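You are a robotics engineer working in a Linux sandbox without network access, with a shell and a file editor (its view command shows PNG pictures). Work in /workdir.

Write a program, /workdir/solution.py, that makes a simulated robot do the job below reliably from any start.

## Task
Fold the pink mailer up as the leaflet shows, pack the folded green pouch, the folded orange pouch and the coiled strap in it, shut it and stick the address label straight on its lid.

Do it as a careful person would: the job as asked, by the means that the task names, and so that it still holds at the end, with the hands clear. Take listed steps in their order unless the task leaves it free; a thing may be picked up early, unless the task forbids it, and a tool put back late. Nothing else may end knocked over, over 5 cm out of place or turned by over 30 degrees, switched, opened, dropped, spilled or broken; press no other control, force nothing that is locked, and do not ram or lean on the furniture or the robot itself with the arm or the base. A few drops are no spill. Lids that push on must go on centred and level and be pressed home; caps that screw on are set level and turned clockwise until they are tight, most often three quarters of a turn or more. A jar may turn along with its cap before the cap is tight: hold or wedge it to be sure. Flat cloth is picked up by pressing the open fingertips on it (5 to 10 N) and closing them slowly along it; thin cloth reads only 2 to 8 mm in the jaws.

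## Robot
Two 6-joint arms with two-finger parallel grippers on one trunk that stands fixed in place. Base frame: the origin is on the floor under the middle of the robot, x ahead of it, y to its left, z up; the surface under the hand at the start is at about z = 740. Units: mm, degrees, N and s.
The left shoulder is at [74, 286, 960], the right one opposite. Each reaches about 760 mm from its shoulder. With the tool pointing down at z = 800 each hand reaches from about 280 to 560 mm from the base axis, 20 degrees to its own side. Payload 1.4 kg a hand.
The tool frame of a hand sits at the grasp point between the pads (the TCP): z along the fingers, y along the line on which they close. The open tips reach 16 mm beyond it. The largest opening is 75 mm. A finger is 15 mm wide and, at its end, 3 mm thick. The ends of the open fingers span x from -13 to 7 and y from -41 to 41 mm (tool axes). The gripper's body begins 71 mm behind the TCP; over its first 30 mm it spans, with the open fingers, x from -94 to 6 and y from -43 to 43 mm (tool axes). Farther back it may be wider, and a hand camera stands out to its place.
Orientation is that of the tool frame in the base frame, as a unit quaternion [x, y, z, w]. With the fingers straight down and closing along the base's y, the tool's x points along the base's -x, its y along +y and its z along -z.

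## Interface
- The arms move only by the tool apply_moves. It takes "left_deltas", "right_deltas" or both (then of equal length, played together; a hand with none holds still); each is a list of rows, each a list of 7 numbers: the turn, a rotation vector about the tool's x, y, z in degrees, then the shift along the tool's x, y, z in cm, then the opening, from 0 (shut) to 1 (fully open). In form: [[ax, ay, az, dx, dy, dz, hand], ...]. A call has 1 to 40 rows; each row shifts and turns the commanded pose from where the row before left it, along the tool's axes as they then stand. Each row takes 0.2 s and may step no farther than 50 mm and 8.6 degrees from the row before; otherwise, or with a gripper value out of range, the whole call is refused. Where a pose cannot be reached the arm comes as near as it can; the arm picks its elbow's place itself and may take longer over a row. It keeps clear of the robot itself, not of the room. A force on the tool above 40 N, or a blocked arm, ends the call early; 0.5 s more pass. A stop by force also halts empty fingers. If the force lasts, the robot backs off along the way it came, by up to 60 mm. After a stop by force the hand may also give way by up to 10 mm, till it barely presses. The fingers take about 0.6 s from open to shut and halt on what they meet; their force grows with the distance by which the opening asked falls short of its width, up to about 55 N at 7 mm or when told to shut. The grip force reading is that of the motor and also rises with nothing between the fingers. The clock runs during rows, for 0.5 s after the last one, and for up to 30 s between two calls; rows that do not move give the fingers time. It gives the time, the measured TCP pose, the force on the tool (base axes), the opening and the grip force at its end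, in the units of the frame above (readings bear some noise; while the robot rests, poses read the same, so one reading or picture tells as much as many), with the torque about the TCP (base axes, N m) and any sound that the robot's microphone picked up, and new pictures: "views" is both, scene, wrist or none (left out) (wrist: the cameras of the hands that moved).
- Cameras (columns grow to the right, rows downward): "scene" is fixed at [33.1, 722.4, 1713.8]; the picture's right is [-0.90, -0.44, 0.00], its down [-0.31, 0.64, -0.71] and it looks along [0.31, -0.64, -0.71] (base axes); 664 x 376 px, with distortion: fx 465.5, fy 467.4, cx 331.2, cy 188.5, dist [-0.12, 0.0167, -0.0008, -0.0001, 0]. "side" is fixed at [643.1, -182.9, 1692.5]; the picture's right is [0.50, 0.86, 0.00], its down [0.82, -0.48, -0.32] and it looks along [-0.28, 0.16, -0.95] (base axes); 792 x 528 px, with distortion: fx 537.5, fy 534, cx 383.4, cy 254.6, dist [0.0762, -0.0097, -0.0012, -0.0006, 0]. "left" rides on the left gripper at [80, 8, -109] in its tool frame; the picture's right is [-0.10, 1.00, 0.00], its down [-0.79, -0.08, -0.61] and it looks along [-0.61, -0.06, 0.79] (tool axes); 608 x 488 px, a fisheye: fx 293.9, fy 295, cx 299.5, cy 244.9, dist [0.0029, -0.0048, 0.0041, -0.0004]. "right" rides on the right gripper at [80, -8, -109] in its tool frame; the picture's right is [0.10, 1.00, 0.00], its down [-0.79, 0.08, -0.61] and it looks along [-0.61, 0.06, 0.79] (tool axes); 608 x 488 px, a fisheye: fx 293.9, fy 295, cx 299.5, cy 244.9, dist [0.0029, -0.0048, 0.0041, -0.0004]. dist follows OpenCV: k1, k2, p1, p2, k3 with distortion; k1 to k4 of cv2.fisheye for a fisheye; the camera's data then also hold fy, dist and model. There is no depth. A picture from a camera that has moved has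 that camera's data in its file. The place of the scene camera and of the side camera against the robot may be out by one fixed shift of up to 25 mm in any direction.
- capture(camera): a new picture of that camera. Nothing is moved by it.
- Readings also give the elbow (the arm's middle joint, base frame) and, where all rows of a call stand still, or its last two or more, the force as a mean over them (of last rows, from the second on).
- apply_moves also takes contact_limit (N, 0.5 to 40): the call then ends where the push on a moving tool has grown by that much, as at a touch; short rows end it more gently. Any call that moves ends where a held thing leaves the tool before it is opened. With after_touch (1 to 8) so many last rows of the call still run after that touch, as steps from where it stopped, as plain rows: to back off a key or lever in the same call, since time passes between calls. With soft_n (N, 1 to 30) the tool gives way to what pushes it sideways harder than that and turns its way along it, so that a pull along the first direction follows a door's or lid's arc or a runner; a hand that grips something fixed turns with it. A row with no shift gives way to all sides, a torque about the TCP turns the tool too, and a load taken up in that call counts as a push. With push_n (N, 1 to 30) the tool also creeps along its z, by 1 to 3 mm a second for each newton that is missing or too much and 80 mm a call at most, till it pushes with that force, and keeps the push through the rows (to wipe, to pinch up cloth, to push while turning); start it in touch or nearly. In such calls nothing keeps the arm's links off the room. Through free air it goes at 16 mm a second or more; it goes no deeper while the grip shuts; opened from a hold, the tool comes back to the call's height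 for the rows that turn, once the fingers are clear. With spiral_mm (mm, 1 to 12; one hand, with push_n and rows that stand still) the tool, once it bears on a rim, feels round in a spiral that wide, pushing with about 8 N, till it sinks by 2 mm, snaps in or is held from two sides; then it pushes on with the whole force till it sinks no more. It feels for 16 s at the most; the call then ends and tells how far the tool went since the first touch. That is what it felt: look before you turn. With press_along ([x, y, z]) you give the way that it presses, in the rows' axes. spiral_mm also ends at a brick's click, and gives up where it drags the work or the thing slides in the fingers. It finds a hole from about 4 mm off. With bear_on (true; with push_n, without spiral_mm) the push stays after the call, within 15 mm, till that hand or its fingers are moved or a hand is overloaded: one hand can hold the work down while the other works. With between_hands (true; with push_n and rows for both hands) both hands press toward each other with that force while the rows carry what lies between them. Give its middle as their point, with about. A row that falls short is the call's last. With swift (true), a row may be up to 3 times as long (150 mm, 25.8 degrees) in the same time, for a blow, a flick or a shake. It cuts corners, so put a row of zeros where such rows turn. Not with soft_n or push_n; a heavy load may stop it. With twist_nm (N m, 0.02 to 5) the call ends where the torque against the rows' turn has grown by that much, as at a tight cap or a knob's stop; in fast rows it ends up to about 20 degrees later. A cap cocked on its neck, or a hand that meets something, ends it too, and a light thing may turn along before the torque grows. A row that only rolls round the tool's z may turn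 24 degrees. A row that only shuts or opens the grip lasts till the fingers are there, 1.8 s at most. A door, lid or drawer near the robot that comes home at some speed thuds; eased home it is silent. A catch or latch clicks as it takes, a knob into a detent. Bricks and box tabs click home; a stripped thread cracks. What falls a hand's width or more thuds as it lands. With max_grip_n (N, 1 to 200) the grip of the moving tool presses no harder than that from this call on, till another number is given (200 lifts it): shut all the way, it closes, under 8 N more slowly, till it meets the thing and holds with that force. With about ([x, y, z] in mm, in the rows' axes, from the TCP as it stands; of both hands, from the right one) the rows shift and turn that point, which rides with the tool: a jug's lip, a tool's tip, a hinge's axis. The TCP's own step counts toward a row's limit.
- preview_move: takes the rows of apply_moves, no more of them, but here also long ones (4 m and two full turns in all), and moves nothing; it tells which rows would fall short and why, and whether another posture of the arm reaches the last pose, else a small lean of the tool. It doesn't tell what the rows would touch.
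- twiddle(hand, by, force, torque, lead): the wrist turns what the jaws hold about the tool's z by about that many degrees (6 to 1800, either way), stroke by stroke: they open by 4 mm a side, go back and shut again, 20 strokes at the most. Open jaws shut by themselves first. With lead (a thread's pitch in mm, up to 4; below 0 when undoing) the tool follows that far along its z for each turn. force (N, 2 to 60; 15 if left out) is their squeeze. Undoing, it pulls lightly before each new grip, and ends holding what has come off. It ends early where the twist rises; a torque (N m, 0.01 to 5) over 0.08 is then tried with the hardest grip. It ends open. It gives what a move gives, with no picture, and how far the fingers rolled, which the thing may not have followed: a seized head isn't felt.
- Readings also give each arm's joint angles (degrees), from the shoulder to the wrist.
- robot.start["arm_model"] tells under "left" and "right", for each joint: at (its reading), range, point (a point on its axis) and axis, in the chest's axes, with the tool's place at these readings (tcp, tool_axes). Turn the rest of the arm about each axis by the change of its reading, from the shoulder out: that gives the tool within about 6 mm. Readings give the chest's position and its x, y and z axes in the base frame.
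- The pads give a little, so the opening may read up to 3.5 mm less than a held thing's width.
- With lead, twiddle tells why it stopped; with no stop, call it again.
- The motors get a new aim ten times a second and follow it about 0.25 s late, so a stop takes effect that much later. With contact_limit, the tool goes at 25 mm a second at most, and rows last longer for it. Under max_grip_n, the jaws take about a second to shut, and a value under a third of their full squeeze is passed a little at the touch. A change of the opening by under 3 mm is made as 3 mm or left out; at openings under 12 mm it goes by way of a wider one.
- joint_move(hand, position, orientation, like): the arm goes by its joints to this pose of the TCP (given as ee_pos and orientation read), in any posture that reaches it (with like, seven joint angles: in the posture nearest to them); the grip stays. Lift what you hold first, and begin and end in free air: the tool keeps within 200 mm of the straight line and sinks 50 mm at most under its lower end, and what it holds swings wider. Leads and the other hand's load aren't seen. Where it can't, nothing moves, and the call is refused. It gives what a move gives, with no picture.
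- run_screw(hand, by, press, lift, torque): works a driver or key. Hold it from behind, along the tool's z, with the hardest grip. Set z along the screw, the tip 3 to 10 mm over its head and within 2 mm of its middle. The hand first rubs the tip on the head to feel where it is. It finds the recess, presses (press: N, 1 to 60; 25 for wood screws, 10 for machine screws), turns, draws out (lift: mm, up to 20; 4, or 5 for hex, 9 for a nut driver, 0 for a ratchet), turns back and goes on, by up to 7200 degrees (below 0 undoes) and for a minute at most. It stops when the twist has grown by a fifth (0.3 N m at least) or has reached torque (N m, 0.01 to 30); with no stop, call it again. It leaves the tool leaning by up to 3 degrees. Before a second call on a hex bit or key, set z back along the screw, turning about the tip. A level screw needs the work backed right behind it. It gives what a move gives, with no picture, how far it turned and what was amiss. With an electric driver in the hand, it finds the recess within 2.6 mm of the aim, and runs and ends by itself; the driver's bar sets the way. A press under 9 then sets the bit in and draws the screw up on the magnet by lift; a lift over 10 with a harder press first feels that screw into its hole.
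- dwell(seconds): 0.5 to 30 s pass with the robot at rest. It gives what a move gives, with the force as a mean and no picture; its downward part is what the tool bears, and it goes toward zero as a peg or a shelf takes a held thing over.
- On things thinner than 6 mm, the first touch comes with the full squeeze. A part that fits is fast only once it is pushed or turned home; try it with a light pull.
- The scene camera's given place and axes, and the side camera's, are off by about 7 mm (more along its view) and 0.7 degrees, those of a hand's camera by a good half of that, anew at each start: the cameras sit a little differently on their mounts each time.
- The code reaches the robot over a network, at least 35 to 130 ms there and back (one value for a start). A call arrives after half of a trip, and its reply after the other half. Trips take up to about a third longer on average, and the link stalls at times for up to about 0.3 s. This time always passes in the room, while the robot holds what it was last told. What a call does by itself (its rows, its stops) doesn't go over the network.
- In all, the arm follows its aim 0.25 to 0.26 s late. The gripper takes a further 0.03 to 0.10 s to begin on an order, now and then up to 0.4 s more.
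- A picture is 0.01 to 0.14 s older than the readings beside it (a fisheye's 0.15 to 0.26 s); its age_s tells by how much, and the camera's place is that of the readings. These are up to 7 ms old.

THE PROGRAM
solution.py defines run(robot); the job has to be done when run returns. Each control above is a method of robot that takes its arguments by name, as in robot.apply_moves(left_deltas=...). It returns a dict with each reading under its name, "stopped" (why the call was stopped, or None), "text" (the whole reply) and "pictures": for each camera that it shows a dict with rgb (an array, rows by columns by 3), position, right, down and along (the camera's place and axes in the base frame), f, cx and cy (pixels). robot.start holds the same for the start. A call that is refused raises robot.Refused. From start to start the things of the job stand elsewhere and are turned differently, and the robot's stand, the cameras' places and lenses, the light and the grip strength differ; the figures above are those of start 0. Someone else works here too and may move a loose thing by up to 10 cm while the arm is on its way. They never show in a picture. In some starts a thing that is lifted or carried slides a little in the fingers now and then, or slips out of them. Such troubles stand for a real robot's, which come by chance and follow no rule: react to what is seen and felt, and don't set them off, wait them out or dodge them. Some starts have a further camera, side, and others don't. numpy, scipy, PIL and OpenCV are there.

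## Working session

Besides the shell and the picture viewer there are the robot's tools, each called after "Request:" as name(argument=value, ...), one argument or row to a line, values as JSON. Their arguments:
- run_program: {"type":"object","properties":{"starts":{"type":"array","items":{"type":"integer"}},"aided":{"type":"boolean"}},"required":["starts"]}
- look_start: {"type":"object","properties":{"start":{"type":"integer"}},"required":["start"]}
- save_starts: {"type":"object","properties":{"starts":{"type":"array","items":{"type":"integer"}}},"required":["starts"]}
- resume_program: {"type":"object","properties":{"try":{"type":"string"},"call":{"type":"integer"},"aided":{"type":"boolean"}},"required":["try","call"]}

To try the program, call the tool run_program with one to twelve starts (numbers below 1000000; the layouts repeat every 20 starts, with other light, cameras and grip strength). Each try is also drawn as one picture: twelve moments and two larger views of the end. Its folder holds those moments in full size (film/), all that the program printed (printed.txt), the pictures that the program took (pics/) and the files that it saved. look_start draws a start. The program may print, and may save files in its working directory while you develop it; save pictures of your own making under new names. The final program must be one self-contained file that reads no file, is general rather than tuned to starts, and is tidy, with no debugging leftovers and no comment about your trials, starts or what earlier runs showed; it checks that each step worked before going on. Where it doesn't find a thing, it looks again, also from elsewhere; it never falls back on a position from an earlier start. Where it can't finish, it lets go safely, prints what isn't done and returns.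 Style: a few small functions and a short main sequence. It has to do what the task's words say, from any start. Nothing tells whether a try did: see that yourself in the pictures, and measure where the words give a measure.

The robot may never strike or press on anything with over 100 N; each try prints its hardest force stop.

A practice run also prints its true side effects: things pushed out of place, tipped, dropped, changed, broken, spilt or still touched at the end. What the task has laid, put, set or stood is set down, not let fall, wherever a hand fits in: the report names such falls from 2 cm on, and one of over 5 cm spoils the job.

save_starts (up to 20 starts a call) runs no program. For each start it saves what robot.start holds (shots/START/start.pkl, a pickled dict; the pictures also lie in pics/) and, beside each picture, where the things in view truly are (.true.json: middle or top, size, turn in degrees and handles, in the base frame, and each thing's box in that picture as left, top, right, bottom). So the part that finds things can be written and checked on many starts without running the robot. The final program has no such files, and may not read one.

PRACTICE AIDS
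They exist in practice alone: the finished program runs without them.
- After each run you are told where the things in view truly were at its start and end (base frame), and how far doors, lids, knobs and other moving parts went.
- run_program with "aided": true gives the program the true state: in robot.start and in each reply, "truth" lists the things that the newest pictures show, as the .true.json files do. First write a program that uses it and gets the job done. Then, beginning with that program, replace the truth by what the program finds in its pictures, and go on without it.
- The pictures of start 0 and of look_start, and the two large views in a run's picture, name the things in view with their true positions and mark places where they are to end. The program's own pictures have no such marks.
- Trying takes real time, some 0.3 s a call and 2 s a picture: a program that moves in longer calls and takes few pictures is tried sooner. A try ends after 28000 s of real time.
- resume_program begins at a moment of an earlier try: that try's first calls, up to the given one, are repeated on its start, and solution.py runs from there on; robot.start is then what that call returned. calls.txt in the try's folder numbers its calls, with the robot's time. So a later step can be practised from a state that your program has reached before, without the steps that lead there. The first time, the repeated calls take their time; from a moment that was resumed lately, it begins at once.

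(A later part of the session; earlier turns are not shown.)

```bash
cd /workdir; cat src/d_place.py; cat src/devtail.py
```

```text
# ---------------------------------------------------------------- making room

Item = namedtuple("Item", "half_size u floor")
ITEMS = {"green pouch": Item((48, 23), -25, CARD), "orange pouch": Item((48, 23), -25, CARD + 18),
         "strap": Item((20, 20), 48, CARD)}
# Room that the card and the low hands take up in the mailer's frame, as (u0, u1, v0, v1).
FLAT_ROOM = [(-270, 270, -70, 105), (-155, 155, 105, 225), (-92, 250, 225, 298)]
FOLDING_ROOM = [(-340, 340, -185, -50), (-314, 314, -50, 15), (-278, 278, 15, 205)]
ITEM_ROOM = [(-262, 262, -140, 305)]
FEEDER = (-60, 60, -16, 102)
BLANK = np.vstack([points[::2] for points in RIMS.values()])


def outside(room, frame, points):
    """How far each point lies outside the room's rectangles; below 0 inside."""
    u, v, _ = place(inv(frame), points).T
    return np.min([np.max([u0 - u, u - u1, v0 - v, v - v1], 0) for u0, u1, v0, v1 in room], 0)


class Table:
    """A map of the table top: its near edge, what stands on it, and the spots that are free."""
    STEP, RADIUS, CENTRE = 6, 720, flat(420, -60, 0)

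    def __init__(self, views, box, things):
        ticks = np.arange(-self.RADIUS, self.RADIUS + 0.1, self.STEP)
        cells = place(self.CENTRE, np.dstack([*np.meshgrid(ticks, ticks), np.zeros((len(ticks),) * 2)]))
        maps = np.array([view.plan(view.evidence(wood), self.CENTRE, self.RADIUS, self.STEP) for view in views])
        bare = np.uint8(maps.max(0) > 0.5)
        covered = [place(box, points) for points in RIMS.values()]
        covered += [place(things[name], rim(rectangle(-a, a, -b, b), 50)) for name, ((a, b), *_) in ITEMS.items()]
        for points in covered:
            corners = [np.int32((points - cells[0, 0])[:, :2] / self.STEP + 0.5)]
            cv2.polylines(cv2.fillPoly(bare, corners, 1), corners, True, 1, 5)
        xs, front = cells[0, :, 0], place(box, BLANK)[:, 0].min()
        rise = np.convolve(maps[:, np.abs(cells[:, 0, 1] + 50) < 300].mean((0, 1)), [1, 1, 0, -1, -1], "same")
        self.edge = xs[np.argmax(rise * (np.abs(xs - front + 15) < 80))]
        solid = np.uint8((maps.min(0) < -0.5) & (bare == 0) & (xs > box[0, 3] + 100))
        solid = cv2.morphologyEx(solid, cv2.MORPH_OPEN, np.ones((5, 5)))
        self.feeder = place(things["label"], rim(rectangle(*FEEDER), 10))
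        self.obstacles = np.vstack([cells[solid > cv2.erode(solid, np.ones((5, 5)))], self.feeder])
        free = cv2.erode(cv2.morphologyEx(bare, cv2.MORPH_CLOSE, np.ones((5, 5))), np.ones((19, 19)))
        self.spots = cells[(free > 0) & (xs > self.edge + 60)][::7]

    def intrusion(self, room, frame):
        return max(0, -outside(room, frame, self.obstacles).min())


def choose_stations(job):
    """Where to raise the back wall, while the blank is long, and where to do the rest."""
    table, ys = job.table, np.arange(-180, 61, 15)
    first = {(x, y): 30 * table.intrusion(FLAT_ROOM, flat(x, y, -90)) + 30 * max(0, table.edge + 68 - x) + abs(x - 335)
             for x in np.arange(255, 406, 10) for y in ys}
    second = {(x, y): 20 * table.intrusion(FOLDING_ROOM, flat(x, y, -90)) + 30 * max(0, table.edge + 95 - x) + abs(x - 400)
              for x in np.arange(385, 426, 10) for y in ys}
    pairs = [(a, b) for a in first for b in second if abs(b[1] - a[1]) <= 0.3 * (b[0] - a[0])]
    best = min(pairs, key=lambda p: first[p[0]] + second[p[1]] + 0.3 * (p[1][0] - p[0][0] + abs(p[0][1]) + abs(p[1][1])))
    job.stations = [flat(x, y, -90) for x, y in best]


def slide_path(job):
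    """Poses that take the flat blank to its station, with a detour where the straight way is blocked."""
    start, end = job.box, job.stations[0]
    routes = [[start, end]] + [[start, pose(start[:3, :3], via), pose(end[:3, :3], via), end]
                               for via in block(np.arange(260, 441, 45), np.arange(-200, 101, 50), [TABLE])]
    room = [(-225, 225, -60, 60), (-146, 146, -118, 205), (-85, 85, 205, 283)]

    def poses(route):
        return [blend(a, b, t) for a, b in zip(route, route[1:])
                for t in np.linspace(0, 1, int(np.divide(apart(a, b), (25, 7)).max()) + 2)[1:]]

    def cost(path):
        return len(path) + sum(max(job.table.intrusion(room, T) - 3, 0) + max(job.table.edge + 70 - T[0, 3], 0) for T in path)

    return [start] + min(map(poses, routes), key=cost)


def hold_way(job, s, spot, box, out, z, force=(0, 0, 0)):
    """Shut fingertips at a notch of the blank's rim, leaning as far as the arm needs to get there."""
    point = place(box, (*spot, z)) + out
    radial = (point - job.arms[s].points[0]) * (1, 1, 0)
    along = lean(12) @ flat(0, 0, -90)[:3, :3].T * (1, s, 1) + unit(radial) * np.interp(np.linalg.norm(radial), (420, 580, 660), (0, 0.5, 0.9))
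    R = aim(along, np.array([-0.2, -s, 0]))
    T = pose(R, point - R @ TIP)
    return Way(T, 0, wrench(T, np.array(force, float)))


def slide_blank(job):
    """Set a fingertip in each of two opposite notches and slide the blank along its path as far as they can."""
    path = slide_path(job)

    def stretch(spots):
        for k, box in enumerate(path):
            tips = {s: place(box, (*spot, 0)) for s, spot in spots.items()}
            near_feeder = min(np.linalg.norm(job.table.feeder - tip, axis=1).min() for tip in tips.values()) < 40
            if near_feeder or tips[LEFT][1] - tips[RIGHT][1] < 125 or not all(
                    job.arms[s].reaches(hold_way(job, s, spots[s], box, 0, 0)) for s in spots):
                return k
        return len(path)

    notches = (((104, 120), (-104, 120)), ((0, -111), (86, 226)), ((0, -111), (-86, 226)))
    spots = max(({RIGHT: a, LEFT: b} for pair in notches for a, b in (pair, pair[::-1])), key=stretch)
    path = path[:stretch(spots)]
    if len(path) < 2:
        raise Trouble("no hold on the blank is within reach")

    def both(*steps):
        def way(s, box, out, z, press=0, squeeze=0, before=None):
            inward = box[:3, :3] @ unit([*np.subtract(spots[-s], spots[s]), 0])
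            drift = np.zeros(3) if before is None else place(box, (*spots[s], 0)) - place(before, (*spots[s], 0))
            force = squeeze * inward - press * Z + (0.4 * press + 1) * drift / (np.linalg.norm(drift) + 2)
            return hold_way(job, s, spots[s], box, -out * inward, z, force)
        return {s: [way(s, *step) for step in steps] for s in spots}

    for s, (way,) in both((path[0], 14, 90)).items():
        job.travel(s, way)
    job.move(both((path[0], 14, 15)))
    job.move(both((path[0], 14, 0), (path[0], 14, 0, 9), (path[0], 0, 0, 7, 4.5),
                  *[(box, 0, 0, 7, 3, before) for before, box in zip(path, path[1:])]), 50, 15)
    job.box = path[-1]
    job.catch_up(RIGHT, LEFT)
    job.move(both((job.box, 0, 0, 7, 3), (job.box, 4, 0, 2), (job.box, 12, 6), (job.box, 14, 90)), 80)
    job.rest(LEFT)
    job.look(RIGHT)


def at_station(job, station):
    distance, angle = apart(job.box, station)
    return distance < 18 and angle < 5 and job.box[0, 3] - station[0, 3] > -10


# ---------------------------------------------------------------- the things to pack

Grip = namedtuple("Grip", "lean offset tilt opening")


def item_way(job, frame, grip, z, gap):
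    """The hand over an item whose u points toward the camera; z counts from where it grips."""
    R = rot(X, grip.tilt)
    height = 4 + 7 * abs(polar(grip.lean)[1]) + gap / 2 * abs(polar(grip.tilt)[1])
    return job.way(RIGHT, (grip.offset, 0, height + z), R @ lean(grip.lean), R @ OUT, gap, frame=frame)


def choose_grip(job, name, packable):
    """The easiest grip within reach, as a frame on the item and how the hand sits in it; None if there is none."""
    round_item = name == "strap"
    options = block(range(0, 360, 20 if round_item else 180), (0,) if round_item else (0, 12, -12, 24, -24),
                    (14, 22, 6) if packable else (14, 22, 4, 32, 40, 47, -6, -16), (0,) if round_item else (10, 22) if packable else (10, 22, 30),
                    (0,) if packable else (0, 6, -6), (75, 62))
    others = [([(-a, a, -b, b)], job.things[other]) for other, ((a, b), *_) in ITEMS.items() if other != name]
    toward = job.arms[RIGHT].points[0] - job.things[name][:3, 3]

    def cost(option):
        heading, skew, leaning, offset, tilt, opening = option
        facing = unit(toward[:2]) @ polar(yaw_of(job.things[name]) + heading + 30)
        return abs(skew) / 12 + abs(leaning - 14) / 12 + offset / 15 + abs(tilt) / 5 + (75 - opening) / 10 - facing / 2

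    for heading, skew, *grip in sorted(options, key=cost):
        frame, grip = job.things[name] @ flat(0, 0, heading + skew, 0), Grip(*grip)
        tips = place(frame, block(grip.offset + np.array([-18, 8]), np.array([-1, 1]) * (grip.opening / 2 + 3), [0]))
        if (all(outside(room, other, tips).min() > 3 for room, other in others)
                and all(job.arms[RIGHT].reaches(item_way(job, frame, grip, z, grip.opening), 6) for z in (0, 70))):
            return frame, grip
    return None


def pick(job, name, packable):
    """Look at an item from close above, grip it, and return its frame and the grip."""
    for _ in range(4):
        choice = choose_grip(job, name, packable)
        if choice is None:
            raise Trouble(f"no grip on the {name} is within reach")
        frame, grip = choice
        job.travel(RIGHT, item_way(job, frame, grip, 75, grip.opening), max_grip_n=200)
        score, seen = find_exactly(name, [job.view(RIGHT)], job.things[name], 130)
        if score < 0.4:
            job.go(RIGHT, raised(job.arms[RIGHT].goal, 80))
            locate(job, name)
            continue
        before, job.things[name] = job.things[name], seen
        turn = 0 if name == "strap" else (yaw_of(inv(before) @ seen) + 90) % 180 - 90
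        frame = pose(rot(Z, turn) @ frame[:3, :3], seen[:3, 3])
        if apart(before, seen)[0] < 25 and abs(turn) < 12 and job.arms[RIGHT].reaches(item_way(job, frame, grip, 0, 75), 3):
            job.go(RIGHT, *[item_way(job, frame, grip, z, grip.opening) for z in (40, 20)])
            job.go(RIGHT, item_way(job, frame, grip, 0, grip.opening), speed=60)
            width = 2 * ITEMS[name].half_size[1]
            job.go(RIGHT, *[item_way(job, frame, grip, 0, width)._replace(gap=0)] * 6, max_grip_n=20)
            if holds(job, name):
                return frame, grip
            job.go(RIGHT, *[item_way(job, frame, grip, z, grip.opening) for z in (0, 0, 0, 75)], max_grip_n=200)
    raise Trouble(f"could not grip the {name}")


def holds(job, name):
    return -14 < job.gap(RIGHT) - 2 * ITEMS[name].half_size[1] < 8


def carried(job, name, frame, grip, z):
    return item_way(job, frame, grip, z, 2 * ITEMS[name].half_size[1])._replace(gap=0)


def item_clearance(job, points):
    """How far points are from all that the mailer and the hands will sweep."""
    if "tray" in job.done:
        return outside([(-120, 190, -90, 120)], job.box, points)
    return np.min([outside(ITEM_ROOM, frame, points) for frame in (*slide_path(job)[::2], *job.stations)], 0)


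def well_placed(job, name):
    a, b = ITEMS[name].half_size
    corners = place(job.things[name], block((-a, a), (-b, b), [0]))
    return item_clearance(job, corners).min() > 0 and choose_grip(job, name, True) is not None


def swivel(job, name):
    """Push one end of a far pouch away, so that its other end swings round within reach."""
    thing = job.things[name]
    away = unit((thing[:3, 3] - job.arms[RIGHT].points[0]) * (1, 1, 0))
    signs, R = np.sign(away @ thing[:3, :2]), aim(1.3 * away - Z, np.cross(away, Z))

    def at(angle, z):
        point = place(thing, (*signs * ((-25, 0) + 63 * polar(angle) + 25 * polar(angle - 90)), z))
        return Way(pose(R, point - R @ TIP), 0, NO_LOAD)

    job.travel(RIGHT, at(-18, 70))
    job.go(RIGHT, *[at(angle, 8) for angle in (-18, 0, 16, 32, 50)], at(25, 10), at(10, 80), speed=60)
    job.things[name] = thing @ hinge(-25 * signs[0] * X, Z, 48 * signs.prod())


def set_aside(job, name):
    """Carry an item low over the table to a free spot from which it can be packed."""
    if name != "strap" and choose_grip(job, name, False) is None:
        swivel(job, name)
    frame, grip = pick(job, name, False)
    shoulder, spots = job.arms[RIGHT].points[0], job.table.spots
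    reach = np.linalg.norm((spots - shoulder)[:, :2], axis=1)
    room = np.min([np.linalg.norm(spots - job.things[other][:3, 3], axis=1) for other in ITEMS if other != name], 0)
    costs = 10 * np.maximum(58 - item_clearance(job, spots), 0) + np.linalg.norm(spots - frame[:3, 3], axis=1) / 4 + np.maximum(reach - 460, 0)
    usable = (room > 105) & (reach < 590) & (spots[:, 1] < job.box[1, 3])
    targets = (flat(*spot[:2], np.degrees(np.arctan2(*(shoulder - spot)[1::-1])) + turn)
               for spot in spots[usable][np.argsort(costs[usable])] for turn in (30, 60))
    target = next((T for T in targets if all(job.arms[RIGHT].reaches(item_way(job, T, g, z, 75), 10)
                                             for g in (grip, Grip(22, 10, 0, 75)) for z in (0, 70))), frame)
    job.go(RIGHT, carried(job, name, frame, grip, 26), speed=80)
    if holds(job, name):
        job.travel(RIGHT, carried(job, name, target, grip, 26))
        job.things[name] = target
    if holds(job, name):
        job.go(RIGHT, carried(job, name, target, grip, 1), speed=60)
    low = job.arms[RIGHT].goal._replace(gap=grip.opening)
    job.go(RIGHT, low, low, low, raised(low, 80), max_grip_n=200)
    score, seen = find_exactly(name, [job.view(RIGHT)], job.things[name], 130)
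    job.things[name] = seen
    if score < 0.4:
        job.go(RIGHT, raised(low, 160))
        locate(job, name)


def make_room(job):
    """Move the items out of the way and slide the blank to where both hands can work on it."""
    choose_stations(job)
    for name in sorted(ITEMS, key=lambda name: job.things[name][1, 3]):
        until(job, f"set the {name} aside", lambda: well_placed(job, name), set_aside, name)
    job.go(RIGHT, raised(job.arms[RIGHT].goal, max(0, 140 - job.tip(RIGHT)[2])))
    job.look(RIGHT)
    until(job, "slide the blank", lambda: at_station(job, job.stations[0]), slide_blank, tries=5)
    calibrate(job)
    job.views = []
    job.rest(RIGHT)


def pack_item(job, name):
    """Set an item down in the tray, with the jaws across it and the hand clear of the lid."""
    if choose_grip(job, name, True) is None:
        set_aside(job, name)
    frame, grip = pick(job, name, True)
    item, tilted = ITEMS[name], grip._replace(tilt=16)

    def over(z, u=item.u):
        v = np.interp(item.floor + z, (3, 23, 50, 85), (11, 8, -3, -8))
        return carried(job, name, job.box @ flat(u, v, 0, item.floor), tilted, z)

    top = 88 - item.floor
    job.go(RIGHT, carried(job, name, frame, grip, 26), speed=80)
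    if holds(job, name):
        job.travel(RIGHT, over(top, 185))
    if holds(job, name):
        job.go(RIGHT, over(top))
    if holds(job, name):
        job.go(RIGHT, over(50 - item.floor), over(20), speed=80)
        job.go(RIGHT, over(0), speed=40)
        job.go(RIGHT, *[over(z)._replace(gap=job.gap(RIGHT) + 9) for z in (0, 0, 0, 0, 20, 50 - item.floor)], speed=60)
    else:
        job.go(RIGHT, raised(job.arms[RIGHT].goal, max(0, 100 - job.tip(RIGHT)[2])))
    job.travel(RIGHT, over(top + 10, item.u + 10)._replace(gap=66), max_grip_n=200)
    score, seen = find_exactly(name, [job.view(RIGHT)], job.box @ flat(item.u, 0, 0, item.floor), 90)
    inside = score > 0.25 and outside([(-70, 70, -36, 36)], job.box, seen[None, :3, 3])[0] < 0
    job.look(RIGHT)
    if inside:
        job.things[name] = seen
        job.done.add(name)
    else:
        locate(job, name)

import functools, glob, os, pickle, sys, time, traceback, types

np.set_printoptions(precision=1, suppress=True, linewidth=250)
LOG, TRACE = open("log.txt", "w", buffering=1), open("trace.txt", "w", buffering=1)
D = types.SimpleNamespace(calls=0, truth={}, fresh={}, depth=0, job=None, stage=0, last={}, shown={})
FINE = True
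TRUE_NAMES = {"green pouch": "folded green pouch", "orange pouch": "folded orange pouch", "strap": "coiled strap", "label": "address label", "mailer": "pink mailer"}


def log(*a):
    line = f"{D.calls:3d} {D.job.reading['time_s']:5.0f} " + " " * D.depth + " ".join(map(str, a))
    print(line, file=LOG); print(line, file=TRACE)


def tname(n):
    n = n.replace('pink mailer ', ''); s = 1 if n.startswith('right ') else -1 if n.startswith('left ') else 0
    if s:
        n = n.split(' ', 1)[1]
        return ({'outer wall': 'outer', 'wall top': 'top', 'inner wall': 'inner', 'lid wing': 'wing'}.get(n, n), s)
    return {'front wall': 'front', 'back wall': 'back', 'tuck flap': 'tuck'}.get(n, n)


def short(k):
    if isinstance(k, tuple):
        return "RL"[k[1] < 0] + {'outer': 'out', 'inner': 'inn', 'front ear': 'fe', 'back ear': 'be'}.get(k[0], k[0])
    return k


def true_angles(T):
    return {tname(n): t['now'] for n, t in T.items() if 'now' in t and tname(n) in FLAT}


def true_frame(name):
    t = D.truth.get(TRUE_NAMES[name])
    return t and flat(*t['centre'][:2], t['yaw'])


def xyy(T):
    return f"({T[0,3]:.0f},{T[1,3]:.0f},{yaw_of(T):.0f})"


def state():
    job, A, fresh = D.job, true_angles(D.truth), true_angles(D.fresh)
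    M = true_frame("mailer")
    text = xyy(job.box) + (" err" + xyy(inv(M) @ job.box) if M is not None else "")
    for k in CREASES:
        e, t = job.angles[k], fresh.get(k)
        now = (round(e / 3), None if t is None else round(t / 3))
        if (abs(e) > 1 or t and abs(t) > 1) and (D.shown.get(k) != now) and not (k in job.fixed and (t is None or abs(t - e) < 5)):
            text += f" {short(k)}={e:.0f}" + ("" if t is None or abs(t - e) < 3 else f"[{t:.0f}]")
        D.shown[k] = now
    return text


def wrap(owner, name):
    def deco(f):
        old = owner[name] if isinstance(owner, dict) else getattr(owner, name)
        new = functools.wraps(old)(lambda *a, **k: f(old, *a, **k))
        owner.__setitem__(name, new) if isinstance(owner, dict) else setattr(owner, name, new)
    return deco


def caller():
    names = [f"{f.name}:{f.lineno}" for f in traceback.extract_stack() if f.name not in ("caller", "<lambda>", "_", "call", "play", "move", "go", "push", "step_log")]
    return ">".join(names[-2:]) if names[-1].split(":")[0] in ("travel", "wait", "hold", "release", "curl", "uncurl", "grab", "ungrab") else names[-1]


@wrap(Job, "call")
def _(old, job, control, **k):
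    D.calls += 1
    try:
        r = old(job, control, **k)
    except Trouble:
        D.calls -= 1
        raise
    D.fresh = {t['name']: t for t in r.get('truth') or []}
    D.truth.update(D.fresh)
    extra = [l[:230] for l in r['text'].split('\n') if l and not l.startswith(('time_s', 'left_', 'right_', 'chest', 'left joints allow', 'right joints allow', 'stops so far'))]
    if extra and control == "apply_moves":
        log("..", caller(), extra)
    if control == "apply_moves" and job.box is not None:
        text = f"{D.calls:3d} {r['time_s']:5.0f}      > {caller()}"
        for s, arm in job.arms.items():
            if arm.name + "_deltas" in k:
                T, G = inv(job.box) @ arm.true_pose(), inv(job.box) @ arm.goal.pose
                text += (f" | {arm.name[0]} {place(T, TIP).round()} e{(place(T, TIP) - place(G, TIP)).round()} {apart(T, G)[1]:.0f}d"
                         f" F{(job.box[:3, :3].T @ r[arm.name + '_ft_force']).round()} g{r[arm.name + '_finger_gap']}")
        now = {short(k): round(a, 1) if short(k)[1:] in ("top", "inn", "out") and FINE and ("roll" in caller() or "exper" in caller() or "seat" in caller() or "raise_" in caller()) else round(a) for k, a in true_angles(D.fresh).items()}
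        m = D.fresh.get("pink mailer")
        if m:
            now["box"] = (round(m['centre'][0]), round(m['centre'][1]), round(m['yaw']), round(m['tilt']))
        text += " | " + " ".join(f"{k}={v}" for k, v in now.items() if D.last.get(k, 0) != v)
        D.last.update(now)
        print(text.replace(". ", " ").replace(".]", "]").replace("  ", " "), file=TRACE)
    return r


def keep(view, tag):
    job = D.job
    picture = {k: v for k, v in view.picture.items() if k != "rgb"}
    cv2.imwrite(f"v{D.calls:03d}_{tag}.jpg", view.picture["rgb"][..., ::-1], [cv2.IMWRITE_JPEG_QUALITY, 95, cv2.IMWRITE_JPEG_SAMPLING_FACTOR, cv2.IMWRITE_JPEG_SAMPLING_FACTOR_444])
    pickle.dump(dict(picture=picture, camera=view.camera, clear=np.packbits(view.clear), box=job.box, angles=job.angles, fixed=job.fixed,
                     truth=D.truth, things=job.things, where=caller()), open(f"v{D.calls:03d}_{tag}.pkl", "wb"))


@wrap(Job, "view")
def _(old, job, s):
    view = old(job, s)
    keep(view, job.arms[s].name)
    return view


@wrap(Job, "look")
def _(old, job, *a, **k):
    old(job, *a, **k)
    log("look", state())


@wrap(Job, "let_go")
def _(old, job):
    for name, view in zip(("scene", "side"), job.fixed_views()):
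        keep(view, name)
    old(job)


@wrap(globals(), "fit_outline")
def _(old, *a):
    out = old(*a)
    (log if out[4] < 0.7 or out[3] < 61 else lambda *a: print(*a, file=TRACE))("fit", out[3], round(out[4], 2), xyy(out[1]))
    return out


@wrap(globals(), "solve_errors")
def _(old, job, sightings):
    out = old(job, sightings)
    log("solve", out[-11:], state(), *[(arm.camera @ inv(arm.mount))[:3, 3] for arm in job.arms.values()])
    return out


@wrap(globals(), "find")
def _(old, name, views, plane, radius, step, *a):
    score, T = old(name, views, plane, radius, step, *a)
    M = true_frame(name)
    D.found = f"{name} {score:.2f} {xyy(T)}" + ("" if M is None else " err" + xyy(inv(M) @ T))
    if radius > 10:
        (log if name in ("mailer", "label") or radius > 200 or score < 0.45 else lambda *a: print(*a, file=TRACE))("find", D.found)
    else:
        print("fine", D.found, file=TRACE)
    return score, T


@wrap(globals(), "choose_stations")
def _(old, job):
    old(job)
    log("stations", *map(xyy, job.stations))


@wrap(globals(), "pick")
def _(old, *a):
    frame, grip = old(*a)
    log("picked", D.found, xyy(frame), tuple(grip), D.job.gap(RIGHT))
    return frame, grip


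def save():
    robot, D.job.robot = D.job.robot, None
    D.job.reading = {k: v for k, v in D.job.reading.items() if k != "pictures"}
    pickle.dump((D.job, D.stage, D.truth), open(f"state{D.calls:03d}.pkl", "wb"))
    D.job.robot = robot


def step_log(old, job, *a, **k):
    if D.depth == 0:
        save()
    log(old.__name__.upper(), *[x for x in a if isinstance(x, (int, str))])
    D.depth += 1
    try:
        return old(job, *a, **k)
    except Trouble as trouble:
        log("TROUBLE", trouble)
        raise
    finally:
        D.depth -= 1


for _name in DEV_STEPS if "DEV_STEPS" in globals() else """calibrate set_aside slide_blank curl_side lift_back bend_back shove lift_front bend_front fold_ears prop_side roll_side seat_side
        pack_item fold_wing drag crease_tuck bend_tuck shut_lid push_mailer stick_label""".split():
    if _name in globals():
        wrap(globals(), _name)(step_log)


def staged(k, stage):
    @functools.wraps(stage)
    def go(job):
        D.stage = k
        save()
        if stage.__name__ == STOP:
            raise Trouble("dev stop")
        stage(job)
    return go


_module = sys.modules["sol"] = types.ModuleType("sol")
_module.__dict__.update(globals())
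for _class in (Job, Arm, View, Table, Way):
    _class.__module__ = "sol"
STAGES = tuple(staged(k, stage) for k, stage in enumerate(STAGES))
_run, _Job = run, Job


def run(robot):
    global Job, STAGES
    start = int(re.search(r"start(\d+)", os.getcwd()).group(1))
    if "arm_model" in robot.start and robot.start["time_s"] < 0.05:
        pickle.dump(robot.start, open("start.pkl", "wb"))
        D.job = _Job(robot)
        D.truth.update({t['name']: t for t in robot.start.get('truth') or []})
    else:
        for name in sorted(glob.glob(f"/workdir/runs/*_start{start}/log.txt"))[::-1] if not RESUME else ():
            calls = [int(w[0]) for w in map(str.split, open(name)) if len(w) > 2 and w[0].isdigit() and w[1].isdigit() and abs(int(w[1]) - robot.start["time_s"]) < 2]
            files = [name[:-7] + f"state{c:03d}.pkl" for c in set(calls)]
            files = [f for f in files if os.path.exists(f) and np.allclose(pickle.load(open(f, "rb"))[0].reading["right_ee_pos"], robot.start["right_ee_pos"], atol=0.6)]
            if files:
                break
        if RESUME:
            name = f"/workdir/runs/{RESUME[0]:03d}_start{start}/log.txt"
            files = [f for f in sorted(glob.glob(name[:-7] + "state*.pkl")) if int(f[-7:-4]) <= RESUME[1]][-1:]
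        D.calls = RESUME[1] if RESUME else int(files[0][-7:-4])
        D.job, D.stage, D.truth = pickle.load(open(files[0], "rb"))
        first = pickle.load(open(name[:-7] + "start.pkl", "rb"))
        pickle.dump(first, open("start.pkl", "wb"))
        robot.start["pictures"] = first["pictures"]
        D.job.robot, STAGES = robot, STAGES[D.stage:]
        if RESUME:
            job = D.job
            job.reading = robot.start
            job.call("dwell", seconds=0.5)
            for s, arm in job.arms.items():
                job.take_bearings(arm)
                arm.gap = min(75, job.gap(s))
                arm.goal = Way(arm.true_pose(), arm.gap, NO_LOAD)
        if "experiment" in globals():
            STAGES = (experiment,)
    Job = lambda robot: D.job
    t0 = time.process_time()
    try:
        _run(robot)
    except SystemExit:
        pass
    except Exception:
        log(traceback.format_exc())
        print("CRASH", traceback.format_exc()[-300:])
    save()
    log("END cpu", round(time.process_time() - t0), state() if D.job.box is not None else "")
```

```bash
cd /workdir; for f in tmp/lg.sh tmp/tr.sh tmp/t2.sh tmp/cu.sh tmp/ov.py tmp/dr.sh tmp/env.py tmp/clr.py tmp/sub.py src/build.sh src/exp.py; do echo "## $f"; cat $f; done; ls runs | tail -15; nproc
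```

```text
## tmp/lg.sh
#!/bin/bash
# lg.sh run from S... : condensed logs
R=$1; F=$2; shift; shift
for S in "$@"; do echo "== $S"; awk -v a=$F '$1+0>=a || $1 !~ /^[0-9]+$/' /workdir/runs/${R}_start$S/log.txt | grep -v "find .*pouch 0.[5-9]\|find strap 0.[5-9]\|find label 0.[5-9]\|CALIBRATE\|find mailer 0.[5-9]" | sed -E 's/ +/ /g; s/ \(the readings are from after the stop\)//; s/; the commanded pose is now the measured one//; s/, approached as far as the arm can: row [0-9]+//; s/ \(1 is at the shoulder\)//; s/(solve \[[^]]*\]).*/\1/; s/^ //' | awk '{ if ($3 ~ /^[A-Z_]+$/ && $3!="END" && $3!="TROUBLE") {printf "%s", (p?"\n":""); p=1; printf "%s", $0} else if (p && $3=="look") {$1="";$2="";$3=""; print " ->" $0; p=0} else {if (p) print ""; p=0; print}} END{print ""}' | sed -E 's/ +/ /g' | cut -c1-${W:-200}; done
## tmp/tr.sh
#!/bin/bash
# tr.sh run start from to
awk -v a=$3 -v b=$4 '$1+0>=a && $1+0<=b && $1 ~ /^[0-9]+$/' /workdir/runs/$1_start$2/trace.txt | sed -E 's/ +/ /g; s/\[ /[/g; s/ \]/]/g; s/-0([] ])/0\1/g; s/ > caller:[0-9]+//' | cut -c1-${W:-210}
## tmp/t2.sh
#!/bin/bash
# t2.sh run start from to : trace without travel lines
W=${W:-175} /workdir/tmp/tr.sh "$@" | grep -v "rest:\|view:\|travel\|let_go\|release:\|hold:1[0-9]*[$H] \| \.\. \|^[0-9]* [0-9]* fit" | cut -d' ' -f1,3- | sed -E 's/> //; s/ g0.0//g; s/ \| *$//; s/ 0d / /g; s/[a-z_]+:[0-9]+>//'
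## tmp/cu.sh
#!/bin/bash
R=$1; shift; for S in "$@"; do echo -n "$S: "; grep -E ">curl:12[0-9]+ " runs/${R}_start$S/trace.txt | grep -v travel | python3 -c "
import sys,re
out=[];last=None
for l in sys.stdin:
    m=re.search(r'> (\w+):\d+>curl:(\d+) \| (\w) .*F\[ *\S+ +\S+ +(\S+?) *\] g([\d.]+) \|(.*)',l)
    if not m: continue
    F=float(m[4]); g=float(m[5])
    if F>10 and g<73.5: out.append(f'{g:.0f}'+''.join('/'+a for a in re.findall(r'(?:inn|top|front|back)=(-?\d+)',m[6])))
    elif F>10: out.append('|'+m[1][-4:]+m[3])
print(' '.join(out))"; done
## tmp/ov.py
# ov.py run start call... : overlay of the refitted outline with true angles
exec(open('/workdir/tmp/env.py').read())
def tname(n):
    n = n.replace('pink mailer ', ''); s = 1 if n.startswith('right ') else -1 if n.startswith('left ') else 0
    if s:
        n = n.split(' ', 1)[1]
        return ({'outer wall': 'outer', 'wall top': 'top', 'inner wall': 'inner', 'lid wing': 'wing'}.get(n, n), s)
    return {'front wall': 'front', 'back wall': 'back', 'tuck flap': 'tuck'}.get(n, n)
def tang(d): return {**FLAT,**{tname(n):t['now'] for n,t in d['truth'].items() if 'now' in t and tname(n) in FLAT}}
if __name__=='__main__':
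    run,S=sys.argv[1:3]; ims=[]
    for c in sys.argv[3:]:
        f=glob.glob(f'runs/{run}_start{S}/v{int(c):03d}_*.jpg')[0]; v,d=loadview(f); A=tang(d)
        box,_=search_mailer(v,d['box'],A,{},((8,2),(3,1)))
        cam,box,A2,n,share=fit_outline(v,box,A,[],(1.0,.25),20.,(10,6,4,3))
        print(c,n,round(share,2),xyy(box)); ims.append(overlay(v,box,A2,cam))
    cv2.imwrite('tmp/o.png',np.vstack([np.hstack(ims[i:i+2]) for i in range(0,len(ims),2)]))
## tmp/dr.sh
#!/bin/bash
# dr.sh S... : dry runs, two at a time, condensed
cd /workdir; (cd src; cat a_base.py b_vision.py c_job.py d_place.py e_fold.py f_close.py > main.py)
echo "$@" | tr ' ' '\n' | xargs -P2 -I{} sh -c "timeout 500 python tmp/dry.py {} $OPT > tmp/dry_{}.txt 2>&1"
for S in "$@"; do echo "== $S"; grep -v '^== ' tmp/dry_$S.txt | grep -Ev '^    [^ ]+ n=[0-9]+ [lr]:bar=(2[0-9]|[34][0-9]),[0-9]+$' | cut -c1-150 | head -${N:-30}; done
## tmp/env.py
import sys,os,pickle,glob,json,types,time
sys.path.insert(0,'/workdir/tmp'); from mont import mont
os.chdir('/workdir'); _src=''.join(open(f).read() for f in sorted(glob.glob('src/[a-f]_*.py')))
exec(compile(_src,'main','exec'))
np.set_printoptions(precision=1,suppress=True,linewidth=200)
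_m=sys.modules['sol']=types.ModuleType('sol'); _m.__dict__.update(globals())
def xyy(T): return f"({T[0,3]:.0f},{T[1,3]:.0f},{yaw_of(T):.0f})"
def state(run,S,call=None):
    f=sorted(glob.glob(f'runs/{run:03d}_start{S}/state*.pkl'))[-1] if call is None else f'runs/{run:03d}_start{S}/state{call:03d}.pkl'
    return pickle.load(open(f,'rb'))
def loadview(f):
    d=pickle.load(open(f[:-4]+'.pkl','rb')); p=dict(d['picture'],rgb=cv2.imread(f[:-4]+'.jpg')[...,::-1].copy()); v=View(p,d['camera'])
    v.clear=np.unpackbits(d['clear'])[:v.clear.size].reshape(v.clear.shape); return v,d
def overlay(v,box,ang,cam=None):
    im=v.picture['rgb'][...,::-1].copy(); im[v.clear==0]=im[v.clear==0]//4*3; c0=v.camera
    if cam is not None: v.camera=cam
    ch,px,n,b=outline_points(v,box,ang); v.camera=c0
    for p in px+n*b[:,None]: cv2.circle(im,tuple(np.int32(p*16)),20,(0,255,0),-1,cv2.LINE_AA,4)
    return im
def surveyed(run,S):
    fs=sorted(glob.glob(f'runs/{run:03d}_start{S}/state*.pkl')); job=pickle.load(open(fs[2],'rb'))[0]; n=int(fs[2][-7:-4])
    V=[loadview(f)[0] for f in sorted(glob.glob(f'runs/{run:03d}_start{S}/v*.jpg')) if 41<int(f.split('/v')[-1][:3])<=n]
    job.table=Table(V+[v for v,_ in job.views],job.box,job.things); return job
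## tmp/clr.py
# clearance helper: exec after env.py.  clr(job,s,way,angles) -> {(part,panel):mm}
from scipy.spatial import ConvexHull
_L=open('/workdir/tmp/dry.py').read(); exec(_L[_L.index('def grid('):_L.index('REC=[]')])
def clr(job,s,way,angles=None,lim=25):
    arm=job.arms[s]; q,m=arm.inverse(way.pose); F=panel_frames(angles or job.angles); out={}
    for p,V in parts(arm,q,way.pose,way.gap).items():
        V=place(inv(job.box),V); lo,hi=V.min(0)-lim,V.max(0)+lim; eq=None
        for name,G in GRID.items():
            P=place(F[name],G); P=P[((P>lo)&(P<hi)).all(1)]
            if len(P):
                eq=ConvexHull(V).equations if eq is None else eq
                d=(P@eq[:,:3].T+eq[:,3]).max(1).min()-1.35
                if d<lim: out[p,name if isinstance(name,str) else 'LR'[name[1]>0]+name[0]]=round(d)
    return out,round(m)
def worst(c,n=4,skip=()): return ' '.join(f"{p}|{k}={d}" for (p,k),d in sorted(c.items(),key=lambda x:x[1]) if k not in skip)[:n*18]
## tmp/sub.py
def sub(f,a,b,n=1):
    f=f if '/' in f else '/workdir/src/'+{x[0]:x for x in ('a_base.py','b_vision.py','c_job.py','d_place.py','e_fold.py','f_close.py')}.get(f,f)
    s=open(f).read(); assert s.count(a)>=1,(f,a); assert n==0 or s.count(a)==1,('many',f,a); open(f,'w').write(s.replace(a,b))
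## src/build.sh
#!/bin/sh
# build.sh [dev|exp [RESUME [STOP]]] -> solution.py
cd /workdir/src; cat a_base.py b_vision.py c_job.py d_place.py e_fold.py f_close.py > main.py
if [ -n "$1" ]; then (cat main.py; echo; echo "RESUME = ${2:-None}; STOP = '$3'"; [ "$1" = exp ] && cat exp.py; cat devtail.py) > ../solution.py; else cp main.py ../solution.py; fi
## src/exp.py
def experiment(job):
    s = LEFT
    job.angles.update({("outer", s): 90, ("top", s): 90, ("inner", s): 90, "back": 88, "front": 88})
    job.fixed.update(side_names(s))
    release(job, -s)
    job.rest(-s)
    job.look(s)
    def roll_at(z, push=0):
        return job.way(s, (91, 0, z), lean(14, 12), OUT, 30, force=(0, 0, -push))
    job.travel(s, roll_at(110))
    job.go(s, roll_at(78))
    job.go(s, roll_at(66), roll_at(66, 5), speed=20)
    for push in (10, 15, 20, 24, 28, 31, 34, 37):
        job.go(s, *[roll_at(65, push)] * 3)
        if job.clicks > 1:
            break
    job.go(s, roll_at(65), roll_at(110))
    raise SystemExit
079_start4
080_start4
081_start4
082_start10
082_start11
082_start12
082_start13
082_start14
082_start15
082_start16
082_start17
082_start18
082_start19
082_start5
082_start8
2
```

```bash
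cd /workdir; for S in 15 17 14 18; do echo "== $S"; grep -n "FOLD_EARS" runs/082_start$S/log.txt | head -3; done; W=200 bash tmp/t2.sh 082 15 314 352; echo; bash tmp/lg.sh 082 0 14 | sed -n 1,60p | cut -c1-170
```

```text
== 15
39:314   498 FOLD_EARS 1
42:334   541 FOLD_EARS -1
== 17
37:286   470 FOLD_EARS 1
40:307   515 FOLD_EARS -1
== 14
38:296   473 FOLD_EARS 1
41:316   515 FOLD_EARS -1
== 18
34:268   443 FOLD_EARS 1
37:288   485 FOLD_EARS -1
40:309   529 FOLD_EARS -1
314 look (400,13,-86) err(-3,6,1) front=115 Rinn=14 Rfe=-21[-14] Lfe=-25[-14]
314 FOLD_EARS 1
316 look (400,13,-86) err(-3,6,1)
318 hold:1276 | l [-36 -15 16] e[2 1 2] F[-2 -2 1]
319 hold:1277 | l [-41 -19 2] e[-3 -3 -1] 1d F[-2 -2 24]
321 fold_ear:1519 | r [130 96 11] e[2 1 -2] F[2 4 -1] | Rbe=-23 front=86
322 fold_ear:1520 | r [60 41 32] e[-2 3 7] 2d F[1 -2 0] | Rbe=146 back=77 lid=0
323 wait:763 | r [60 41 33] e[-2 3 7] 2d F[1 -1 0]
324 fold_ear:1522 | r [143 28 86] e[1 -1 -2] F[-1 -3 1] | Rbe=81 Lfe=-13 Rfe=-13
326 fold_ear:1519 | r [128 -97 20] e[1 -1 0] F[0 0 0]
327 fold_ear:1520 | r [115 -33 23] e[53 1 1] 11d F[20 -1 14] | Rfe=29 front=95 box=(399, 19, -84, 0)
328 wait:763 | r [114 -33 23] e[52 1 1] 11d F[18 -1 12] | Rfe=30
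329 fold_ear:1522 | r [148 -19 78] e[2 -1 -5] 1d F[-1 0 0] | front=87 Rfe=14 box=(399, 20, -84, 0)
334 look (403,24,-83) err(-3,4,1) front=111 back=78 Rfe=86[14] Rbe=86 Lbe=-25
334 FOLD_EARS -1
336 look (406,25,-83) err(-4,7,1) Rinn=13 Lfe=-16
338 hold:1276 | r [38 -16 17] e[0 0 3] 1d F[0 0 1]
339 hold:1277 | r [41 -20 1] e[3 -4 -1] 1d F[2 -1 23]
341 fold_ear:1519 | l [-128 97 13] e[1 1 1] F[-1 3 -2]
342 fold_ear:1520 | l [-58 43 32] e[4 4 6] 1d F[-1 -2 0] | Lbe=153 back=72
343 wait:763 | l [-57 43 32] e[5 4 6] 2d F[-1 -1 0]
344 fold_ear:1522 | l [-141 31 87] e[1 -1 -2] 1d F[0 1 -2] | Lbe=86
346 fold_ear:1519 | l [-130 -94 19] e[-1 -2 -1] 1d F[-2 -1 1]
347 fold_ear:1520 | l [-61 -39 21] e[1 -5 -1] 1d F[0 2 -2] | Lfe=155 front=79 box=(401, 18, -86, 0)
348 wait:763 | l [-61 -39 21] e[1 -5 -1] 1d F[0 1 0]
349 fold_ear:1522 | l [-145 -20 80] e[1 -2 -3] 1d F[0 0 -2] | Lfe=86

== 14
42 45 solve [0.5 1. 0.5 0.7 0.5 0.5 0.4 1. 0.6 1.5 0.5]
62 67 stations (335,0,-90) (395,0,-90)
62 67 SET_ASIDE strap
69 77 picked strap 0.64 (302,-191,0) err(10,2,-137) (302,-191,180) (14, 0, 0, 75) 39.2
75 84 SET_ASIDE green pouch
81 93 picked green pouch 0.74 (497,-107,-16) err(13,-4,180) (497,-107,164) (14, 10, 0, 75) 45.4
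87 100 SET_ASIDE orange pouch
99 130 picked orange pouch 0.71 (677,-27,147) err(12,1,2) (677,-27,171) (47, 10, -6, 75) 46.2
109 143 look (414,184,-71) err(-12,-14,1)
109 143 SLIDE_BLANK -> (351,49,-92) err(-5,-15,0)
122 168 SLIDE_BLANK -> (336,18,-90) err(-6,-14,1)
136 187 SLIDE_BLANK -> (334,7,-91) err(-5,-14,0)
187 248 solve [0.8 1.7 0.9 0.9 1.1 1.1 0.5 0.8 1.4 0.7 0.7]
188 252 CURL_SIDE 1 -> (332,9,-91) err(-5,-16,0) Rtop=0 Rinn=10
199 275 CURL_SIDE -1 -> (332,6,-91) err(-4,-16,1) Linn=9
209 296 LIFT_BACK -> (331,13,-85) err(-7,-16,1) back=33
229 337 BEND_BACK -> (332,13,-85) err(-6,-15,1) back=89 Rinn=12[8] Rbe=-12 Lbe=-25[-14]
247 378 SHOVE -> (395,12,-90) err(-5,-15,1) back=75 Lfe=0 Lbe=-25
254 389 LIFT_FRONT -> (402,9,-85) err(-5,-14,1) front=49 Rinn=10
279 441 BEND_FRONT -> (402,9,-85) err(-6,-16,1) front=89 Rinn=11 Rfe=-25 Lfe=-24 Lbe=-25[-14]
296 473 FOLD_EARS 1 -> (402,9,-85) err(-6,-16,1)
316 515 look (402,12,-83) err(-7,-16,2) front=82 back=69 Rfe=86 Rbe=86
316 515 FOLD_EARS -1 -> (402,13,-84) err(-9,-16,1) front=85 Lbe=-11
336 556 look (403,10,-84) err(-6,-16,1) front=86 Linn=11 Lfe=86 Lbe=86
336 556 ROLL_SIDE -1
336 556 PROP_SIDE -1 -> (402,17,-84) err(-13,-17,1) back=71 Lout=44 Ltop=-3[1] Linn=12
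369 624 SEAT_SIDE -1
374 633 .. seat_side:1648 ['heard: click, click']
381 644 look (404,11,-84) err(-8,-15,1) back=90
381 644 ROLL_SIDE 1
381 644 PROP_SIDE 1 -> (403,11,-84) err(-7,-17,1) front=89 Rout=41 Rtop=5 Rinn=11
411 702 SEAT_SIDE 1
416 712 .. seat_side:1648 ['heard: click, click']
424 723 look (405,9,-84) err(-5,-15,1)
424 723 PACK_ITEM green pouch
431 732 picked green pouch 0.74 (481,-326,-151) err(5,-10,3) (481,-326,-151) (14, 10, 0, 75) 45.6
443 746 look (405,12,-84) err(-7,-16,1)
443 746 PACK_ITEM orange pouch
449 756 picked orange pouch 0.73 (505,-435,-175) err(6,-6,-1) (505,-435,-175) (14, 10, 0, 75) 45.4
461 770 look (404,11,-84) err(-7,-16,1)
461 770 PACK_ITEM strap
467 781 picked strap 0.68 (315,-329,-125) err(5,-2,43) (315,-329,155) (14, 0, 0, 75) 38.1
479 796 look (404,11,-84) err(-7,-16,1)
479 796 FOLD_WING -1 -> (407,10,-84) err(-6,-14,1) Lwing=90[93]
493 824 FOLD_WING 1 -> (409,10,-84) err(-4,-16,1) lid=-2 Rwing=93[90] Lwing=93
507 852 CREASE_TUCK -> (410,8,-84) err(-2,-16,1) lid=-6 tuck=59[56] Lwing=96
523 883 BEND_TUCK -> (412,8,-85) err(-2,-16,0) lid=-4 tuck=75
538 908 SHUT_LID -> (411,6,-85) err(-2,-17,1) lid=86 tuck=89
555 935 STICK_LABEL -> (410,6,-85) err(-2,-16,1)
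595 1007 END cpu 28 (410,6,-85) err(-2,-16,1)
```

```bash
cd /workdir; grep -n "def curl" -A16 solution.py | sed -n 6,17p | cut -c1-80; for S in 11 13 15 16; do echo "== $S"; bash tmp/lg.sh 082 200 $S | grep -A6 "SHOVE" | cut -c1-150; done; a=$(grep -m1 LIFT_FRONT runs/082_start11/log.txt | awk '{print $1}'); W=200 bash tmp/t2.sh 082 11 $a $((a+50))
```

```text
1306-                       share=np.interp(angle, (-3.5, 2.5), (0.25, 1)))
1307-
1308-    job.travel(s, at(70, -3.5, 75), max_grip_n=200)
1309-    for start, end in ((-3.5, -0.5), (-4.5, -1.5), (-3.5, 0.5)):
1310-        job.go(s, at(14, start, 75), max_grip_n=200)
1311-        job.go(s, at(CARD, start, 75), at(CARD, start, 75, force), speed=30
1312-        job.go(s, *[at(CARD, a, span - 2, force, 2)._replace(gap=span - 14)
1313-        gap = job.gap(s)
1314-        if gap > span - 11.5:
1315-            job.go(s, *[at(CARD, a, gap, force)._replace(gap=span - 19) for
1316-            if job.gap(s) > span - 16:
1317-                return
== 11
219 332 SHOVE -> (404,24,-92) err(-7,0,1) back=79 Rinn=16
226 343 LIFT_FRONT -> (401,25,-92) err(-7,-0,1) front=2 Rinn=17
252 397 LIFT_FRONT
269 435 TROUBLE the fingers slid over the card's edge
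278 443 look (398,25,-93) err(-6,-1,0) Linn=11
278 443 LIFT_FRONT -> (399,26,-90) err(-7,-1,1) Linn=10
304 498 LIFT_FRONT -> (401,26,-88) err(-6,-0,1)
== 13
238 366 SHOVE -> (385,11,-89) err(-2,-11,0) back=74 Rbe=-14 Lbe=-25
246 380 LIFT_FRONT
262 416 TROUBLE the fingers slid over the card's edge
271 424 look (383,12,-89) err(-3,-11,0) Rinn=16
271 424 LIFT_FRONT -> (390,9,-85) err(-3,-11,0) front=49 Lbe=-25[-14]
292 466 BEND_FRONT -> (389,8,-85) err(-2,-12,0) front=90 Rinn=17 Rfe=0[-26] Linn=11[7] Lfe=-24
310 501 FOLD_EARS 1 -> (389,8,-85) err(-2,-12,0)
== 15
234 346 SHOVE -> (395,14,-91) err(-4,7,1) back=80 Lfe=0 Lbe=-25
242 359 LIFT_FRONT
257 393 TROUBLE the fingers slid over the card's edge
267 402 look (393,16,-91) err(-5,5,1) back=79
267 402 LIFT_FRONT -> (401,14,-86) err(-4,7,1) front=46 back=81 Linn=11
298 468 BEND_FRONT -> (400,13,-86) err(-3,6,1) front=115 Rinn=14 Rfe=-21[-14] Lfe=-25[-14]
314 498 FOLD_EARS 1 -> (400,13,-86) err(-3,6,1)
== 16
234 358 SHOVE -> (393,-7,-91) err(-6,-5,1) back=77 Rbe=-13 Lfe=0 Lbe=-25
241 369 LIFT_FRONT -> (391,-6,-91) err(-5,-6,1) front=2 Linn=12[7]
262 412 LIFT_FRONT -> (394,-8,-88) err(-7,-5,1) front=9
288 466 LIFT_FRONT -> (401,-11,-84) err(-6,-3,1) front=46 Lbe=-25[-15]
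309 508 BEND_FRONT -> (400,-11,-84) err(-7,-5,1) front=107 Rfe=-18[-13] Lfe=-24[-13]
327 541 FOLD_EARS 1 -> (400,-12,-84) err(-7,-5,1)
348 584 look (403,-3,-80) err(-8,-6,1) back=71 Rtop=0 Rfe=86[6] Rbe=86
226 look (404,24,-92) err(-7,0,1) back=79 Rinn=16
226 LIFT_FRONT
229 curl:1310 | r [53 -83 16] e[-2 0 4] F[1 -1 1] g75.0
230 curl:1311 | r [55 -87 -3] e[0 -4 -4] F[-1 -2 22] g75.0
231 curl:1312 | r [55 -85 -1] e[0 -5 -4] 1d F[1 -5 22] g65.5 | front=4 box=(403, 18, -93, 0)
232 curl:1315 | r [54 -79 7] e[-1 -1 -5] 1d F[0 0 22] g53.8 | front=0
233 curl:1318 | r [56 -82 23] e[1 -4 -2] 1d F[0 0 -2] g50.8 | box=(402, 18, -93, 0)
234 curl:1310 | r [54 -84 11] e[-1 -1 0] F[-3 1 -1] g75.0
235 curl:1311 | r [56 -87 -3] e[1 -4 -3] F[-2 -2 22] g74.8
236 curl:1312 | r [56 -84 -2] e[1 -4 -4] 1d F[-1 -5 23] g70.0 | front=3
237 curl:1315 | r [55 -77 6] e[0 3 -5] 1d F[1 -1 22] g55.2 | front=1 box=(401, 18, -93, 0)
238 wait:763 | r [55 -76 6] e[0 4 -6] 2d F[-1 1 22] g52.0
239 uncurl:1324 | r [53 -83 69] e[-2 -3 -3] F[1 0 -1] g75.0
240 lift_front:1456 | r [76 -103 16] e[-3 -1 4] F[2 0 1] g45.2
242 hold:1276 | l [-23 15 19] e[1 1 4] F[0 0 2]
243 hold:1277 | l [-27 6 -2] e[-3 -8 -5] 2d F[0 0 26]
244 lift_front:1458 | r [70 -73 25] e[-9 20 14] 5d F[1 -1 1] g45.2 | front=0
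245 lift_front:1459 | r [65 -44 76] e[-11 21 20] 6d F[-1 1 1] g45.2
246 lift_front:1460 | r [77 -14 76] e[-3 24 19] 6d F[1 -2 0] g24.5
247 lift_front:1461 | r [81 -71 111] e[1 -3 -1] F[0 0 -1] g37.5
252 look (401,25,-92) err(-7,-0,1) front=2 Rinn=17
252 LIFT_FRONT
255 curl:1310 | r [52 -84 15] e[-3 0 3] F[0 0 2] g75.0
256 curl:1311 | r [56 -87 -3] e[1 -4 -3] 1d F[0 -3 23] g75.0
257 curl:1312 | r [56 -86 -1] e[1 -5 -4] 1d F[-2 -5 22] g62.8 | front=4
258 curl:1315 | r [56 -79 7] e[1 -3 -4] 1d F[0 -1 23] g50.8 | front=0
259 curl:1318 | r [57 -80 21] e[2 -4 -4] 1d F[1 0 -1] g51.2
260 curl:1310 | r [54 -86 10] e[-1 -2 -1] F[-3 3 -1] g74.5
261 curl:1311 | r [56 -87 -4] e[1 -4 -4] 1d F[-1 0 23] g74.5
262 curl:1312 | r [56 -83 -3] e[1 -3 -4] 2d F[0 -4 23] g68.2 | front=3
263 curl:1315 | r [56 -77 6] e[1 2 -5] 1d F[0 1 23] g53.0 | front=0 box=(400, 18, -93, 0)
264 curl:1318 | r [59 -82 22] e[4 -3 -4] 1d F[3 -2 -1] g53.2
265 curl:1310 | r [56 -86 10] e[1 -3 -2] F[-2 1 -1] g75.0
266 curl:1311 | r [57 -87 -4] e[2 -4 -4] 1d F[1 -3 23] g74.8
267 curl:1312 | r [57 -84 -1] e[2 -4 -4] 2d F[-1 -5 22] g69.5 | front=4
268 curl:1315 | r [56 -76 5] e[1 3 -6] 2d F[-3 3 22] g50.8 | front=0 box=(399, 19, -93, 0)
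269 curl:1318 | r [59 -81 21] e[4 -2 -5] 1d F[0 1 -1] g51.0
269 TROUBLE the fingers slid over the card's edge
```

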